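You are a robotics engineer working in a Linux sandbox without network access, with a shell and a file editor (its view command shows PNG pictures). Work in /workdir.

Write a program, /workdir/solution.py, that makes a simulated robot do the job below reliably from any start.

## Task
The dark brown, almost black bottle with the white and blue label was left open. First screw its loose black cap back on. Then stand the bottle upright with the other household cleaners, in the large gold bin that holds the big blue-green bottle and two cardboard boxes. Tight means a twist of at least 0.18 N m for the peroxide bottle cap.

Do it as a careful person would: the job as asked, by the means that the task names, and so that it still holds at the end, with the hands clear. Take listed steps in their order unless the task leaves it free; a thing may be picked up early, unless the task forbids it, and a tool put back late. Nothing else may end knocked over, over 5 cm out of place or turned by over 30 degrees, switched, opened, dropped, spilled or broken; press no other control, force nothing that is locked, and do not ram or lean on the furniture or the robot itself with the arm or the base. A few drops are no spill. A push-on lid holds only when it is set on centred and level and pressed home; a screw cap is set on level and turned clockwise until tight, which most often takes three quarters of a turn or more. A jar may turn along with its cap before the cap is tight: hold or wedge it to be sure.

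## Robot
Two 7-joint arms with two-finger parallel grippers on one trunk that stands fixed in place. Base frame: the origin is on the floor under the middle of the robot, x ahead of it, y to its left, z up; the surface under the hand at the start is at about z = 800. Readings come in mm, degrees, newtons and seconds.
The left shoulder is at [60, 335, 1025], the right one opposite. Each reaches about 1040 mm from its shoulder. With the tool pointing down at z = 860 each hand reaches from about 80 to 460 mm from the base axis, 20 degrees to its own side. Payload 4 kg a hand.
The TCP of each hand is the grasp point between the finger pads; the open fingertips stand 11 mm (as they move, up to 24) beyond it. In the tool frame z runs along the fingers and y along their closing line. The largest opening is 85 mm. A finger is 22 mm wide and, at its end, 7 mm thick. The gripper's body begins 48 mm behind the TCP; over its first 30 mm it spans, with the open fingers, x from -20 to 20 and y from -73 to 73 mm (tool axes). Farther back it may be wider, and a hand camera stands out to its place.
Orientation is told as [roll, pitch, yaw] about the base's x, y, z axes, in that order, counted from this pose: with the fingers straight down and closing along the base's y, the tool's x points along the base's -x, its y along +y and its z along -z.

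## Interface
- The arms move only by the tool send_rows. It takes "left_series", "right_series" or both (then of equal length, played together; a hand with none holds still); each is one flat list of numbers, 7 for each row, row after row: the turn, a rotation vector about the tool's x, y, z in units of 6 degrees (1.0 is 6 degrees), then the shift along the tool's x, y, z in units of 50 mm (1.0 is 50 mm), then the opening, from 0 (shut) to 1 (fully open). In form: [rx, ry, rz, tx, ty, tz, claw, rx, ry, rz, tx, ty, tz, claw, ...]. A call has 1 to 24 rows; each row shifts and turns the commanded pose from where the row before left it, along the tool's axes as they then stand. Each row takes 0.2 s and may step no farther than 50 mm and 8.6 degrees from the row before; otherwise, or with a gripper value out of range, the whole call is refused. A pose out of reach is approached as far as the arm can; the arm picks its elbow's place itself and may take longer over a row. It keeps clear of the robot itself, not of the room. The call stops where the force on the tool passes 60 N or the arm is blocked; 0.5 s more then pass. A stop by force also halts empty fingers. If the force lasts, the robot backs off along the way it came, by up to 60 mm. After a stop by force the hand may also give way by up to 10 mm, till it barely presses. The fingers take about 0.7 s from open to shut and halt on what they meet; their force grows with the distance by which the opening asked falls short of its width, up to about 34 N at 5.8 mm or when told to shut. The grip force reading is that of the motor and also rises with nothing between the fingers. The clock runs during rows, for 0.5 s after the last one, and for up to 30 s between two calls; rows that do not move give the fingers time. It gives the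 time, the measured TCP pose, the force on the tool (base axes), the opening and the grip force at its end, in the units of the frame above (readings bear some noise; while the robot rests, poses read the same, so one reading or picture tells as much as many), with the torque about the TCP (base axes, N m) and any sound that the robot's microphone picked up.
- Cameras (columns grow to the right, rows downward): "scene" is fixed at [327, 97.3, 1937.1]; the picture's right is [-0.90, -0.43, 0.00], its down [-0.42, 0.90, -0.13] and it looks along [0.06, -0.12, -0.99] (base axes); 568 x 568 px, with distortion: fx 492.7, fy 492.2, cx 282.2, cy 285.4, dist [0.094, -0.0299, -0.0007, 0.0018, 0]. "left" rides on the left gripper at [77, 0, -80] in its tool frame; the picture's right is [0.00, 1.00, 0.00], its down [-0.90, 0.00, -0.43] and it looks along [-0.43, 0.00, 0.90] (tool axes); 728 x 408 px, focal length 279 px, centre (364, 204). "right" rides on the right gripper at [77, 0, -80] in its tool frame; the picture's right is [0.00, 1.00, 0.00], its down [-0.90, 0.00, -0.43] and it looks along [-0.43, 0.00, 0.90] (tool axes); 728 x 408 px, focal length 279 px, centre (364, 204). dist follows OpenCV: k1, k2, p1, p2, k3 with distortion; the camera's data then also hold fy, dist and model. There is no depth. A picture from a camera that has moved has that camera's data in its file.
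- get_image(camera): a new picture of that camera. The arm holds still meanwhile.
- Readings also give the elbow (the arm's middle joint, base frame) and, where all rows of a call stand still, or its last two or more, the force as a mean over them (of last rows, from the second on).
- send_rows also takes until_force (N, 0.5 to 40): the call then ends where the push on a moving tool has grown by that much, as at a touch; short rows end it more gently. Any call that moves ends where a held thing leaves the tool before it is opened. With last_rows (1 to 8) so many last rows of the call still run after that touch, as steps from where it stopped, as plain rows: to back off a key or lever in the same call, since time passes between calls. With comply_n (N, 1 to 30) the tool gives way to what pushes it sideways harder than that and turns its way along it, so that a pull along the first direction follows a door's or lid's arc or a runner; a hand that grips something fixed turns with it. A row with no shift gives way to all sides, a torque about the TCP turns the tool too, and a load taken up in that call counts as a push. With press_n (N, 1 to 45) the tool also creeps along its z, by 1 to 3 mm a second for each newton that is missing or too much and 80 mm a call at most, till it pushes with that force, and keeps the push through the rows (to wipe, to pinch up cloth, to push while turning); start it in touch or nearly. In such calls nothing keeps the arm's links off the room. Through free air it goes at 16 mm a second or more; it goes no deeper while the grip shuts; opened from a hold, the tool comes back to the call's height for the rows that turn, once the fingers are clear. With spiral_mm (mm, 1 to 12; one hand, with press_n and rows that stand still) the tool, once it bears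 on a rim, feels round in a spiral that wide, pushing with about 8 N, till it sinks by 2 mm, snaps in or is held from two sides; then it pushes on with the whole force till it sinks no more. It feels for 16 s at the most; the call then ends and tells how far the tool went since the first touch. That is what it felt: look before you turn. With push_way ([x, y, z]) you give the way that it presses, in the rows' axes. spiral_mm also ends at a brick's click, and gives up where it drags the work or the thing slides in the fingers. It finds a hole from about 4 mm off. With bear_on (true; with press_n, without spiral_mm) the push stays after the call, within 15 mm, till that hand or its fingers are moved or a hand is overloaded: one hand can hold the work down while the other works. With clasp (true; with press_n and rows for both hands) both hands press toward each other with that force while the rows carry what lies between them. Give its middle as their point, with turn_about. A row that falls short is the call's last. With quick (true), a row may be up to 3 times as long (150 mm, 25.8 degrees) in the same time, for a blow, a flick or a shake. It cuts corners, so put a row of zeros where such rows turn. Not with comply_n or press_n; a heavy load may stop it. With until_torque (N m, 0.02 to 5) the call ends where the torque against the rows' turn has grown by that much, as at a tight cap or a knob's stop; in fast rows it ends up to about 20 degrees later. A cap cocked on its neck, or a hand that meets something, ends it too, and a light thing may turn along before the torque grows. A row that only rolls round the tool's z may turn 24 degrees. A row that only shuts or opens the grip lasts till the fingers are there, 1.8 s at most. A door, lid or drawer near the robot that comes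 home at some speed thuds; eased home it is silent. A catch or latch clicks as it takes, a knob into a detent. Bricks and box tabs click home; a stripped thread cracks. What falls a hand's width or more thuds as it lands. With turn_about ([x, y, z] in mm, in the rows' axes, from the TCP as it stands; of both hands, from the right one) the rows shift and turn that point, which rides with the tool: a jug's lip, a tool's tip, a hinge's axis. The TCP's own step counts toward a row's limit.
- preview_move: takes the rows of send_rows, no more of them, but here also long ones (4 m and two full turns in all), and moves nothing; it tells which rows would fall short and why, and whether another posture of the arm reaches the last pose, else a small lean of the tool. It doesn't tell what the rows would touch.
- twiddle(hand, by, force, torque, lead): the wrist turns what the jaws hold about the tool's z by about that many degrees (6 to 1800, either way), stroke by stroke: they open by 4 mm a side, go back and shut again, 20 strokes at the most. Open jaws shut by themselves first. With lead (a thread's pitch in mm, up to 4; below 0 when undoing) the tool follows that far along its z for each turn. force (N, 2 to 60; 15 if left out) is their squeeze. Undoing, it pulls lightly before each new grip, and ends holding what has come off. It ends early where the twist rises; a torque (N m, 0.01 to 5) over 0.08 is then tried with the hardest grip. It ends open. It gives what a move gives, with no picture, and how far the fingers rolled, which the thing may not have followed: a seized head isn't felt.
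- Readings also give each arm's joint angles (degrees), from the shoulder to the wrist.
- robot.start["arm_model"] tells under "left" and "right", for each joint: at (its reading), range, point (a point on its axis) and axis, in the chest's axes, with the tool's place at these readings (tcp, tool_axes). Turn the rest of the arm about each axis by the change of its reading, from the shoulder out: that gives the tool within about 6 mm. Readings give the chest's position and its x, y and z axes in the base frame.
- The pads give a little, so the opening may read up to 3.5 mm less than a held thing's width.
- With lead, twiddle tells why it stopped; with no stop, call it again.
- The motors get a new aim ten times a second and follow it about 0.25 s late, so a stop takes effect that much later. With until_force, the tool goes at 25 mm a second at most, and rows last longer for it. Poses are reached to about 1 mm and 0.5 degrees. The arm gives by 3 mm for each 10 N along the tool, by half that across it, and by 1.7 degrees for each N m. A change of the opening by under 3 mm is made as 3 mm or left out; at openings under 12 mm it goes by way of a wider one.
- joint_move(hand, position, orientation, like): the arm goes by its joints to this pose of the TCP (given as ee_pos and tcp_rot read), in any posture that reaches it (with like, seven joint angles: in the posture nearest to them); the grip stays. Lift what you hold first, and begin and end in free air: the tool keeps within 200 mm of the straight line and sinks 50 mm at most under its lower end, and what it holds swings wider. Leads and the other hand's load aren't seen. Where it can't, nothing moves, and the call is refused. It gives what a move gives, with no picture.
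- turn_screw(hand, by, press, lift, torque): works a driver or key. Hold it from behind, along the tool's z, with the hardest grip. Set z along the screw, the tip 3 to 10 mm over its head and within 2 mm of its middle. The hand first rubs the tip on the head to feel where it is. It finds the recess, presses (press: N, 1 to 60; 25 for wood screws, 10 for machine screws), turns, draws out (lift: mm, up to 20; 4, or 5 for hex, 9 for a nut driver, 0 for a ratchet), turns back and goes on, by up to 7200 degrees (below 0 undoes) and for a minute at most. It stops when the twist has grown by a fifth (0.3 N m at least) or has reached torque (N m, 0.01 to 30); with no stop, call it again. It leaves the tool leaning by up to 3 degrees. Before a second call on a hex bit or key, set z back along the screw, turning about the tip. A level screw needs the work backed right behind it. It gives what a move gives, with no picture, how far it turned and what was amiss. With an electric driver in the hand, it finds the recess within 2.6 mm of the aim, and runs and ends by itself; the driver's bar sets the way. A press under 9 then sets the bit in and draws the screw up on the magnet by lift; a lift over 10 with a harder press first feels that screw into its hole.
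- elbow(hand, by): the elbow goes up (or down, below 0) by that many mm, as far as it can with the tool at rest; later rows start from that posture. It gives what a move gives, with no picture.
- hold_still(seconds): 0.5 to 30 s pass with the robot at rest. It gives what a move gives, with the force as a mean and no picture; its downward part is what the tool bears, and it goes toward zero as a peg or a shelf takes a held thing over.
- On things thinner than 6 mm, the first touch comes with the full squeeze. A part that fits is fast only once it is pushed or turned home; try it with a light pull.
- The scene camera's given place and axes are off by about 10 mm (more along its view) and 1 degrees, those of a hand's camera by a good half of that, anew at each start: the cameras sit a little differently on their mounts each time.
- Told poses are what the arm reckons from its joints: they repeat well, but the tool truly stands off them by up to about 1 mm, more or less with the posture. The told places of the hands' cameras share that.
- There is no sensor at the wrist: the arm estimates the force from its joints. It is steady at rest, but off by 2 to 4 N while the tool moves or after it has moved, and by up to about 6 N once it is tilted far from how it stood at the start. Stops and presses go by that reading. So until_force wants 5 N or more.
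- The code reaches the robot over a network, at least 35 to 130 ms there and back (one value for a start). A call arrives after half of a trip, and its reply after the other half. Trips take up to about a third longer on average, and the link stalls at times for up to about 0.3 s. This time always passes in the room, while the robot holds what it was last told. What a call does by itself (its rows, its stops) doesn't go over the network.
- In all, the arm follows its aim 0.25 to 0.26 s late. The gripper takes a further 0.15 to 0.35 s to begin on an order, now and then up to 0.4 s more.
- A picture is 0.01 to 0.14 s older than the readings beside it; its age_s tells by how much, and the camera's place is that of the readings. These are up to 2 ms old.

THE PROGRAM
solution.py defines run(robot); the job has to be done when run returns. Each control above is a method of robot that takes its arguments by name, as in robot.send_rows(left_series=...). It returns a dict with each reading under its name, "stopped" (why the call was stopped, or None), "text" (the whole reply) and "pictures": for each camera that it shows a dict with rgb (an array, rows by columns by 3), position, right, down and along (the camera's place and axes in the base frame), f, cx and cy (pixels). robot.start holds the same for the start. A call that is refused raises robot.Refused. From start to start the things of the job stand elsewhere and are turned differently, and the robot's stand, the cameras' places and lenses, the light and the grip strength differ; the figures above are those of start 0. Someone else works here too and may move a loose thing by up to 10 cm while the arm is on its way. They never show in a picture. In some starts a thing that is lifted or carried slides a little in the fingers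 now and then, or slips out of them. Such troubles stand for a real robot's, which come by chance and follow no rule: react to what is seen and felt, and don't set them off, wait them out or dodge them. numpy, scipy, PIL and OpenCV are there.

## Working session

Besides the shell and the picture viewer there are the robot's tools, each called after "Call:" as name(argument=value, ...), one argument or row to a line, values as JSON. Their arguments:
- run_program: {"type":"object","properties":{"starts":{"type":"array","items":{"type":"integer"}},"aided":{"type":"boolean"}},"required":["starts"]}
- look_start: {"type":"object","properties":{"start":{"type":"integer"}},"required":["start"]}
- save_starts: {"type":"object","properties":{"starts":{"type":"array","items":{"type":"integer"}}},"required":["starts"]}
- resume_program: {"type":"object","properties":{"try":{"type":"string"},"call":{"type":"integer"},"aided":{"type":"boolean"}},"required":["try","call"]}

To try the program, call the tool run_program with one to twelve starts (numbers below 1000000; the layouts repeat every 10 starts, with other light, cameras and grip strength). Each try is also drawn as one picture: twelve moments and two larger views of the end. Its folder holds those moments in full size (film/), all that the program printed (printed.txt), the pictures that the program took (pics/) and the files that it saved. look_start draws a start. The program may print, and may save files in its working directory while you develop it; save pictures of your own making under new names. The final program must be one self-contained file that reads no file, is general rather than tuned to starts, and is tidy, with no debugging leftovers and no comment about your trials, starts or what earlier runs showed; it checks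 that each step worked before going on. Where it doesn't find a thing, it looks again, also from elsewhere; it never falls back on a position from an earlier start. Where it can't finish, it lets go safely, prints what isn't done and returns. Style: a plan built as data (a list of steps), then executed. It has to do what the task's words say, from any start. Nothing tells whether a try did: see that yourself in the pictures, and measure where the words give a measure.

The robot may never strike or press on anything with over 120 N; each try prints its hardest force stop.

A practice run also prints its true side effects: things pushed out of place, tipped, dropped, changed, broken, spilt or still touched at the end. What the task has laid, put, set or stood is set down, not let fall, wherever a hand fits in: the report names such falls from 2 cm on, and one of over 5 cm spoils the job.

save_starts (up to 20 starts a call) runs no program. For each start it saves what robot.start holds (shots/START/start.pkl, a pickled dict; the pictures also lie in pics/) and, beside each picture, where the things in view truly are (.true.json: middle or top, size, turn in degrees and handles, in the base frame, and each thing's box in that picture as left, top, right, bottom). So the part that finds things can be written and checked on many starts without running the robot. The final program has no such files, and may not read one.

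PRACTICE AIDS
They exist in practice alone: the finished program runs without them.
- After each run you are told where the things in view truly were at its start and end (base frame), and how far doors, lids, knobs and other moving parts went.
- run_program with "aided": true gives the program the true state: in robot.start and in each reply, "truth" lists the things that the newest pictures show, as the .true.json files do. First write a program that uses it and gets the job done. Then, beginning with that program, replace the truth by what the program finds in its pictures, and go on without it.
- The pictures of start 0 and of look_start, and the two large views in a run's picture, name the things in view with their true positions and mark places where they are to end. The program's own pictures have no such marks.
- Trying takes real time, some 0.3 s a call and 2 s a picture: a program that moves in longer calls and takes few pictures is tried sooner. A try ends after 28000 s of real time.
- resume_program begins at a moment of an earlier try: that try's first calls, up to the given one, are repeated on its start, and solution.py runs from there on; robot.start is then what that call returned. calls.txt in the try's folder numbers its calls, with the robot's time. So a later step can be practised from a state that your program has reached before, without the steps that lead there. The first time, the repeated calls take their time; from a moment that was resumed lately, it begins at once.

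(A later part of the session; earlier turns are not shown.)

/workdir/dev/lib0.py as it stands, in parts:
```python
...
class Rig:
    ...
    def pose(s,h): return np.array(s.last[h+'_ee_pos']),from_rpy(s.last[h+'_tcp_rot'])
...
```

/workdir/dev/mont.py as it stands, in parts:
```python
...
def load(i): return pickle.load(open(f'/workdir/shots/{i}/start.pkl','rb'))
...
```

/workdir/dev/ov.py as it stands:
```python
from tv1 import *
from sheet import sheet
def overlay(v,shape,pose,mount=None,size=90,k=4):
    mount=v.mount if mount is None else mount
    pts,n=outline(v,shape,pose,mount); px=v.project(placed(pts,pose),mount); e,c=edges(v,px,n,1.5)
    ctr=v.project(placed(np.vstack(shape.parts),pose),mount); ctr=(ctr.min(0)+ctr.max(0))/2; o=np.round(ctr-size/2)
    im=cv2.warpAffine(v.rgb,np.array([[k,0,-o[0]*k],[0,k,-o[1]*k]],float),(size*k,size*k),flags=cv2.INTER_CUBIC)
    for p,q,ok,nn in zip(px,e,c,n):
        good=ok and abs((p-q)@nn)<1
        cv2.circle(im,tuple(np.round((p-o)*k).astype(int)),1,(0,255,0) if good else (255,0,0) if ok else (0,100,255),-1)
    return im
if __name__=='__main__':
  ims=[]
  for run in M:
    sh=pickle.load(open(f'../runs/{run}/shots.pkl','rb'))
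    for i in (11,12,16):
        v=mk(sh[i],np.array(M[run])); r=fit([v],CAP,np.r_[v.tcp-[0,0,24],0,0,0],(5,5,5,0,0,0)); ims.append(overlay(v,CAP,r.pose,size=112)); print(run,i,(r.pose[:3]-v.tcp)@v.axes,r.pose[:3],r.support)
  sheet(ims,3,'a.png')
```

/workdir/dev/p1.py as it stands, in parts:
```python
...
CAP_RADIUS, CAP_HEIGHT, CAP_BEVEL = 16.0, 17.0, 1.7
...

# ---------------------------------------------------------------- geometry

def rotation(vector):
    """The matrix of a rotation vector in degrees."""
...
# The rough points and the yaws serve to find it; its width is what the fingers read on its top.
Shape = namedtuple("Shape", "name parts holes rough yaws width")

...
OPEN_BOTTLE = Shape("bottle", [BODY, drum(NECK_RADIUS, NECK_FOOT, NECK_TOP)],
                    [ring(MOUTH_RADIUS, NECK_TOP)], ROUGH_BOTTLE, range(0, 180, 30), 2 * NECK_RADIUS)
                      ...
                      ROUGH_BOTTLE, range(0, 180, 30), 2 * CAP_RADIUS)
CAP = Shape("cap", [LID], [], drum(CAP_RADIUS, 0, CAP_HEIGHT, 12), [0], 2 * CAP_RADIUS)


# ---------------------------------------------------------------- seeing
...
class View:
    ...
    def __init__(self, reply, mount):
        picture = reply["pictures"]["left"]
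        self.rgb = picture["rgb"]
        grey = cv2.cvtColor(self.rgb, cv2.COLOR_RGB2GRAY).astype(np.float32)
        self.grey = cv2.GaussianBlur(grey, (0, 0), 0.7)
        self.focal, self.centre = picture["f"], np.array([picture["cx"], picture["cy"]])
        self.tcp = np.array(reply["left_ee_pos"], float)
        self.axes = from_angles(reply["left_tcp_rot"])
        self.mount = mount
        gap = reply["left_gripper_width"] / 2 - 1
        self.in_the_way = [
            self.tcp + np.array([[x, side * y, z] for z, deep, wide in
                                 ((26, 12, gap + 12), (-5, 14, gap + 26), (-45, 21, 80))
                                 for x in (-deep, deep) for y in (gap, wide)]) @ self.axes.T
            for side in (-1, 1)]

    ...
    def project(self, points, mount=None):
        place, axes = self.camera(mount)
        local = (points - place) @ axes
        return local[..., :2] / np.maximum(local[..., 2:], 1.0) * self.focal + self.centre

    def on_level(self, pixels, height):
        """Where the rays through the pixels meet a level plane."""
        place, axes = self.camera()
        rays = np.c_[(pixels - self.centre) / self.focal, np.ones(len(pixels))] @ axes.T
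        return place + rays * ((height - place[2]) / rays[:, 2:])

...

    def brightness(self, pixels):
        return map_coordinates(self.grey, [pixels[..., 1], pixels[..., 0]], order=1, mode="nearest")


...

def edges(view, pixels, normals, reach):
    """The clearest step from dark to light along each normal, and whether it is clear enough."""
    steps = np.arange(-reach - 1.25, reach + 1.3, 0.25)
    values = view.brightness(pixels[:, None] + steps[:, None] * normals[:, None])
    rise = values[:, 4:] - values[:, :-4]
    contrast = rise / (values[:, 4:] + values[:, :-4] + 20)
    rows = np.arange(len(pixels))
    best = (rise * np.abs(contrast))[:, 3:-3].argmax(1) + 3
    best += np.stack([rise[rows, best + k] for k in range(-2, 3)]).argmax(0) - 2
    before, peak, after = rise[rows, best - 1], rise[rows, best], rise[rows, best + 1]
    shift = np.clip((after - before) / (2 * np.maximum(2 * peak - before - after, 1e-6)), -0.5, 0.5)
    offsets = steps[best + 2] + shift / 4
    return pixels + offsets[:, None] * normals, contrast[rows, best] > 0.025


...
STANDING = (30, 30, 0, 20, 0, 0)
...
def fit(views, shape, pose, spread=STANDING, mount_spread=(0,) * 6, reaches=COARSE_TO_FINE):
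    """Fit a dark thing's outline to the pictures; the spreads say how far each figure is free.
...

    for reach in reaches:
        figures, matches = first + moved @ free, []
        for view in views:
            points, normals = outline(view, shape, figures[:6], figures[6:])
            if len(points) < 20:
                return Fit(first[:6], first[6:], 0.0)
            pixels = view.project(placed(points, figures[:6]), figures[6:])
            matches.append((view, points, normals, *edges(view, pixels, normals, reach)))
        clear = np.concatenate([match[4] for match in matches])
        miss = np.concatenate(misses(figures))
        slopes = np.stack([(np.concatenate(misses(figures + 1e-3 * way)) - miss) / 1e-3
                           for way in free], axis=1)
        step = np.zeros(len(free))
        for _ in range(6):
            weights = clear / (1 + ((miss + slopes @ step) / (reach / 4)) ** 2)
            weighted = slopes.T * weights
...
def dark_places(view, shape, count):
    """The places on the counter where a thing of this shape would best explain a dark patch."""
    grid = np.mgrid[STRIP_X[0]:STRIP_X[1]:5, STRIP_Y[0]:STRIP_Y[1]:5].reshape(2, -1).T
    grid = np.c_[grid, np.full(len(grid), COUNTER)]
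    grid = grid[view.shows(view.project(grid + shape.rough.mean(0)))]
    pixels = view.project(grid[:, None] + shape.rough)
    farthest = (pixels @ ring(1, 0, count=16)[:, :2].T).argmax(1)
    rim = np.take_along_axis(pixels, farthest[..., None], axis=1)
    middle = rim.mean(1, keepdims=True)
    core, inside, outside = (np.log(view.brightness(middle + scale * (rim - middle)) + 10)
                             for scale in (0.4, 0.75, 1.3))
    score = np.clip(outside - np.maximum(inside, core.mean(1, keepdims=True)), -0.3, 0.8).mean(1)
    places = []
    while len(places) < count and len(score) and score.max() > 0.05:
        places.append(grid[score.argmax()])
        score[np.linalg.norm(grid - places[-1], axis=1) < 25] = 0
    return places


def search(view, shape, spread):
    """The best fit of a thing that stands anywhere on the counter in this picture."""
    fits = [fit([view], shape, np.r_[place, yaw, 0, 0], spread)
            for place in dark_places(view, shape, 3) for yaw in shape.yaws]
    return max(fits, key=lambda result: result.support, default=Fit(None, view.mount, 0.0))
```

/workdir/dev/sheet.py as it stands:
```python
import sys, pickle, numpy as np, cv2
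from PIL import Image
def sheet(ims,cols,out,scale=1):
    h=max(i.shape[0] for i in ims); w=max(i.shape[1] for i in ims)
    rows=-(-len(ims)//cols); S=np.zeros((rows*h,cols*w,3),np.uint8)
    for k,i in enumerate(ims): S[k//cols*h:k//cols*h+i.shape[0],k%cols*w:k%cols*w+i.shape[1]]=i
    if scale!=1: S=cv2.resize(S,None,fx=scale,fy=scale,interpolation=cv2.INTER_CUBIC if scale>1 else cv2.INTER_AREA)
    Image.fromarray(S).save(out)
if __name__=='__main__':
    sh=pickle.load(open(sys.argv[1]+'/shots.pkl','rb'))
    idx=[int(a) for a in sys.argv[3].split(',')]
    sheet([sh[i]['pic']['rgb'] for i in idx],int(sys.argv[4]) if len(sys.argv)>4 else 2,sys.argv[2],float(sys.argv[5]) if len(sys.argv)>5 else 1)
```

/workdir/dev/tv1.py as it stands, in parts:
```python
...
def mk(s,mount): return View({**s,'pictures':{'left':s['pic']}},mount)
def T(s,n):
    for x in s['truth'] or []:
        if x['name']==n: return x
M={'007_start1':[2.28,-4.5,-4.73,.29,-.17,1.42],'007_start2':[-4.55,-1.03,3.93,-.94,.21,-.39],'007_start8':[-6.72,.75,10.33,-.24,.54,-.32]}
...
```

View /workdir/dev/a.png

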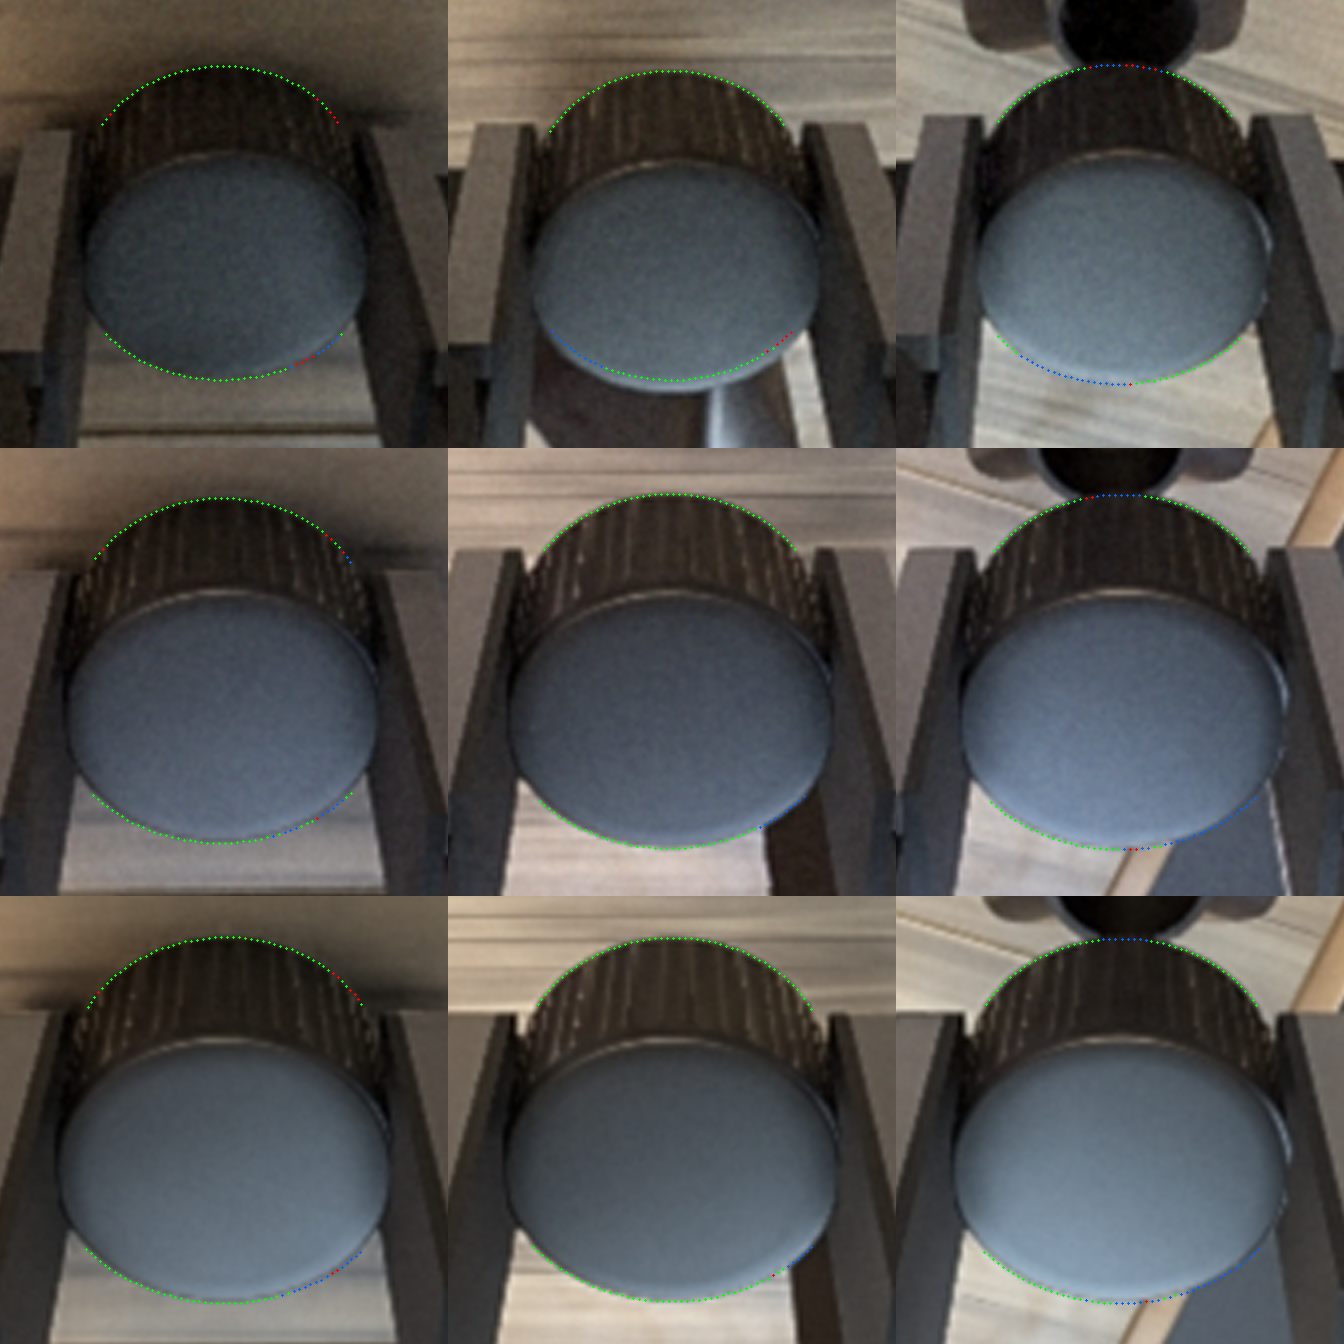

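```bash
cd /workdir/dev; python3 - <<'E'
s=open('p1.py').read()
s=s.replace('''        grey = cv2.cvtColor(self.rgb, cv2.COLOR_RGB2GRAY).astype(np.float32)
        self.grey = cv2.GaussianBlur(grey, (0, 0), 0.7)''','''        self.grey = cv2.GaussianBlur(np.maximum(self.rgb @ WARM_GREY, 0), (0, 0), 0.7)''')
s=s.replace('''

# ---------------------------------------------------------------- geometry''','''# Weights of red, green and blue that set the warm wood off from the cool sheen on black plastic.
WARM_GREY = np.array([1.1, 0.4, -0.5])


# ---------------------------------------------------------------- geometry''',1)
open('p1.py','w').write(s)
E
cat > tv2.py <<'E'
from tv1 import *
import p1
SH={r:pickle.load(open(f'../runs/{r}/shots.pkl','rb')) for r in M}
for w in ([.3,.59,.11],[1,0,0],[1.1,.4,-.5],[1.3,.5,-.8]):
    p1.WARM_GREY=np.array(w); print(w); sup=[]
    for run,sh in SH.items():
        o=[]
        for i in (11,12,13,15,16):
            v=mk(sh[i],np.array(M[run])); r=fit([v],CAP,np.r_[v.tcp-[0,0,24],0,0,0],(5,5,5,0,0,0)); l=(r.pose[:3]-v.tcp)@v.axes; o.append(f"({l[0]:.1f},{l[2]:.1f} {r.support:.2f})")
        b=[]
        for i in (0,1,2,3,4,8,13,16):
            v=mk(sh[i],np.array(M[run])); t=T(sh[i],'peroxide bottle'); r=fit([v],OPEN_BOTTLE,np.r_[t['centre'][0]+3,t['centre'][1]-2,800,t['yaw']+4,0,0]); b.append(r.support)
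        c=[search(mk(sh[i],np.array(M[run])),CAP,STANDING) for i in (0,1)]
        print('  ',*o,np.round(b,2),[(x.pose[:2].round().tolist(),round(x.support,2)) for x in c])
E
python3 tv2.py
```

```text
[0.3, 0.59, 0.11]
   (0.8,25.1 0.83) (-1.4,26.1 0.84) (-0.6,24.6 1.00) (-0.8,24.7 1.00) (0.3,22.7 0.62) [0.9  0.88 0.83 0.86 0.82 0.84 0.79 0.49] [([364.0, 101.0], 0.48), ([328.0, -71.0], 1.0)]
   (0.9,24.9 0.84) (0.5,21.5 0.90) (-0.5,23.3 0.92) (-0.4,23.2 0.93) (0.6,21.3 0.66) [0.86 0.76 0.7  0.87 0.85 0.79 0.78 0.66] [([443.0, 83.0], 0.61), ([330.0, -120.0], 1.0)]
   (0.2,25.3 0.81) (-0.2,25.8 0.93) (-1.1,27.4 0.92) (-1.0,27.3 0.94) (-0.1,25.6 0.68) [0.89 0.72 0.82 0.82 0.78 0.66 0.76 0.67] [([240.0, -134.0], 0.64), ([292.0, -128.0], 0.47)]
[1, 0, 0]Traceback (most recent call last):
  File "/workdir/dev/tv2.py", line 9, in <module>
    v=mk(sh[i],np.array(M[run])); r=fit([v],CAP,np.r_[v.tcp-[0,0,24],0,0,0],(5,5,5,0,0,0)); l=(r.pose[:3]-v.tcp)@v.axes; o.append(f"({l[0]:.1f},{l[2]:.1f} {r.support:.2f})")
  File "/workdir/dev/tv1.py", line 4, in mk
    def mk(s,mount): return View({**s,'pictures':{'left':s['pic']}},mount)
                            ~~~~^^^^^^^^^^^^^^^^^^^^^^^^^^^^^^^^^^^^^^^^^^
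  File "/workdir/dev/p1.py", line 120, in __init__
    self.grey = cv2.GaussianBlur(np.maximum(self.rgb @ WARM_GREY, 0), (0, 0), 0.7)
                ~~~~~~~~~~~~~~~~^^^^^^^^^^^^^^^^^^^^^^^^^^^^^^^^^^^^^^^^^^^^^^^^^^
cv2.error: OpenCV(4.12.0) /io/opencv/modules/imgproc/src/filter.simd.hpp:2998: error: (-213:The function/feature is not implemented) Unsupported combination of source format (=4), and buffer format (=5) in function 'getLinearRowFilter'
```

```bash
cd /workdir/dev; sed -i 's/np.array(w);/np.array(w,float);/' tv2.py; python3 tv2.py | tail -n +5
```

```text
[1, 0, 0]
   (0.8,25.1 0.86) (-1.3,25.9 0.84) (-0.6,24.5 1.00) (-0.8,24.7 1.00) (0.3,22.7 0.67) [0.9  0.86 0.82 0.87 0.83 0.86 0.76 0.45] [([365.0, 101.0], 0.46), ([328.0, -71.0], 1.0)]
   (0.9,25.0 0.89) (0.5,21.6 0.91) (-0.5,23.2 0.89) (-0.4,23.1 0.92) (0.6,21.3 0.69) [0.85 0.76 0.7  0.86 0.84 0.76 0.77 0.62] [([443.0, 83.0], 0.61), ([330.0, -120.0], 1.0)]
   (0.2,25.3 0.90) (-0.2,25.8 0.93) (-1.1,27.4 0.88) (-1.0,27.3 0.93) (-0.1,25.6 0.75) [0.89 0.74 0.82 0.81 0.78 0.64 0.75 0.64] [([240.0, -135.0], 0.64), ([292.0, -128.0], 0.48)]
[1.1, 0.4, -0.5]
   (0.9,25.1 0.87) (-1.3,25.9 0.85) (-0.6,24.5 1.00) (-0.8,24.7 1.00) (0.3,22.7 0.69) [0.9  0.86 0.84 0.86 0.83 0.86 0.76 0.45] [([365.0, 101.0], 0.5), ([328.0, -71.0], 1.0)]
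   (0.8,25.0 0.91) (0.5,21.6 0.91) (-0.5,23.2 0.87) (-0.4,23.1 0.91) (0.6,21.4 0.70) [0.85 0.77 0.72 0.85 0.83 0.74 0.77 0.59] [([444.0, 83.0], 0.64), ([330.0, -120.0], 1.0)]
   (0.2,25.3 0.90) (-0.2,25.8 0.94) (-1.1,27.5 0.87) (-1.0,27.3 0.93) (-0.1,25.7 0.75) [0.89 0.74 0.82 0.82 0.8  0.66 0.73 0.63] [([240.0, -135.0], 0.64), ([321.0, -91.0], 0.53)]
[1.3, 0.5, -0.8]
   (0.9,25.0 0.89) (-1.3,25.8 0.85) (-0.6,24.5 1.00) (-0.7,24.6 1.00) (0.3,22.7 0.77) [0.9  0.86 0.84 0.85 0.82 0.86 0.77 0.46] [([364.0, 101.0], 0.48), ([328.0, -71.0], 1.0)]
   (0.8,25.1 0.94) (0.4,21.7 0.91) (-0.5,23.2 0.84) (-0.4,23.1 0.91) (0.5,21.4 0.71) [0.85 0.77 0.72 0.83 0.83 0.73 0.77 0.59] [([443.0, 83.0], 0.64), ([330.0, -120.0], 1.0)]
   (0.2,25.3 0.91) (-0.2,25.8 0.94) (-1.1,27.5 0.86) (-1.0,27.3 0.92) (-0.1,25.7 0.76) [0.88 0.74 0.81 0.82 0.8  0.62 0.71 0.61] [([240.0, -135.0], 0.64), ([321.0, -91.0], 0.53)]
```

```bash
cd /workdir/dev; python3 - <<'E'
s=open('p1.py').read()
s=s.replace('''        self.grey = cv2.GaussianBlur(np.maximum(self.rgb @ WARM_GREY, 0), (0, 0), 0.7)''','''        self.smooth = cv2.GaussianBlur(self.rgb.astype(np.float32), (0, 0), 0.7)''')
s=s.replace('''# Weights of red, green and blue that set the warm wood off from the cool sheen on black plastic.
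WARM_GREY = np.array([1.1, 0.4, -0.5])
''','''GREY = np.array([0.45, 0.45, 0.1])
''')
s=s.replace('''    def brightness(self, pixels):
        return map_coordinates(self.grey, [pixels[..., 1], pixels[..., 0]], order=1, mode="nearest")''','''    def colours(self, pixels):
        spots = [pixels[..., 1], pixels[..., 0]]
        return np.stack([map_coordinates(self.smooth[..., channel], spots, order=1, mode="nearest")
                         for channel in range(3)], axis=-1)''')
s=s.replace('''def edges(view, pixels, normals, reach):
    """The clearest step from dark to light along each normal, and whether it is clear enough."""''','''def edges(view, pixels, normals, reach, dark):
    """The clearest step along each normal (from dark to light, if so asked) and whether it is clear."""''')
s=s.replace('''    values = view.brightness(pixels[:, None] + steps[:, None] * normals[:, None])
    rise = values[:, 4:] - values[:, :-4]
    contrast = rise / (values[:, 4:] + values[:, :-4] + 20)''','''    colours = view.colours(pixels[:, None] + steps[:, None] * normals[:, None])
    change = colours[:, 4:] - colours[:, :-4]
    rise = change @ GREY if dark else np.abs(change).max(-1)
    contrast = rise / ((colours[:, 4:] + colours[:, :-4]) @ GREY + 20)''')
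s=s.replace("edges(view, pixels, normals, reach)))","edges(view, pixels, normals, reach, shape.dark)))")
s=s.replace("np.log(view.brightness(middle + scale * (rim - middle)) + 10)","np.log(view.colours(middle + scale * (rim - middle)) @ GREY + 10)")
s=s.replace('"name parts holes rough yaws width")','"name parts holes rough yaws width dark", defaults=[True])')
s=s.replace("[0], 2 * CAP_RADIUS)\n","[0], 2 * CAP_RADIUS)\nHELD_CAP = CAP._replace(dark=False)\n")
open('p1.py','w').write(s)
E
sed -i 's/edges(v,px,n,1.5)/edges(v,px,n,1.5,shape.dark)/' ov.py
cat > tv2.py <<'E'
from ov import *
SH={r:pickle.load(open(f'../runs/{r}/shots.pkl','rb')) for r in M}
ims=[]
for run,sh in SH.items():
    o=[]
    for i in (11,12,13,15,16):
        v=mk(sh[i],np.array(M[run])); r=fit([v],HELD_CAP,np.r_[v.tcp-[0,0,24],0,0,0],(5,5,5,0,0,0)); l=(r.pose[:3]-v.tcp)@v.axes; o.append(f"({l[0]:.1f},{l[2]:.1f} {r.support:.2f})")
    print(*o)
    for i in (0,1):
        v=mk(sh[i],np.array(M[run])); c=T(sh[0],'peroxide bottle cap')['centre']; r=fit([v],CAP,np.r_[c[0]+2,c[1]-2,800,0,0,0]); print(r.pose[:2],r.support); ims.append(overlay(v,CAP,r.pose,size=50,k=5))
sheet(ims,6,'a.png')
E
python3 tv2.py
```

```text
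(0.7,25.3 0.94) (0.6,22.4 0.99) (-0.7,24.6 1.00) (-0.8,24.8 0.94) (0.4,22.7 0.92)
[328.24 -70.1 ] 1.0
[328.16 -70.47] 1.0
(0.8,25.1 0.84) (0.5,21.5 0.99) (-0.5,23.3 0.92) (-0.4,23.2 0.93) (0.5,21.6 0.92)
[ 331.57 -119.22] 1.0
[ 330.15 -119.63] 1.0
(0.1,25.5 0.87) (-0.2,25.8 0.99) (-1.1,27.5 0.92) (-1.0,27.4 0.94) (-0.2,25.8 0.88)
[ 330.14 -119.5 ] 1.0
[ 329.73 -119.33] 0.5614035087719298
```

View /workdir/dev/a.png

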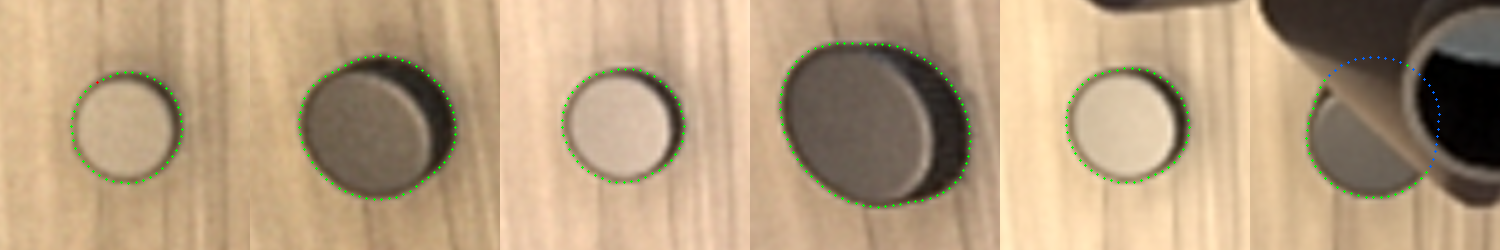

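```bash
cd /workdir/dev; cat > tv3.py <<'E'
from ov import *
SH={r:pickle.load(open(f'../runs/{r}/shots.pkl','rb')) for r in M}
ims=[]
for run,i in (('007_start2',26),('007_start2',33),('007_start8',26),('007_start8',33)):
    v=mk(SH[run][i],np.array(M[run]))
    hsv=cv2.cvtColor(v.smooth.astype(np.uint8),cv2.COLOR_RGB2HSV); m=cv2.inRange(hsv,(72,60,50),(97,255,255)); m=cv2.morphologyEx(m,cv2.MORPH_OPEN,np.ones((5,5)))
    n,lab,st,ce=cv2.connectedComponentsWithStats(m); k=np.argsort(-st[1:,4])[:3]+1; print(st[k,4],v.on_level(ce[k],950),np.median(hsv[lab==k[0]],0))
    g=np.mgrid[1000:600:-1.2,300:-140:-1.2].transpose(1,2,0); g=np.dstack([g,np.full(g.shape[:2],803)])
    ims.append(v.colours(v.project(g)).astype(np.uint8))
sheet(ims,4,'a.png')
E
python3 tv3.py
```

```text
[125 118] [[879.42  26.71 950.  ]
 [845.73  73.29 950.  ]] [93. 80. 75.]
[3158] [[918.4 -10.6 950. ]] [ 92.  72. 202.]
[41] [[585.1  215.39 950.  ]] [ 78.  65. 155.]
[12252] [[926.22 -13.18 950.  ]] [ 86.  70. 192.]
```

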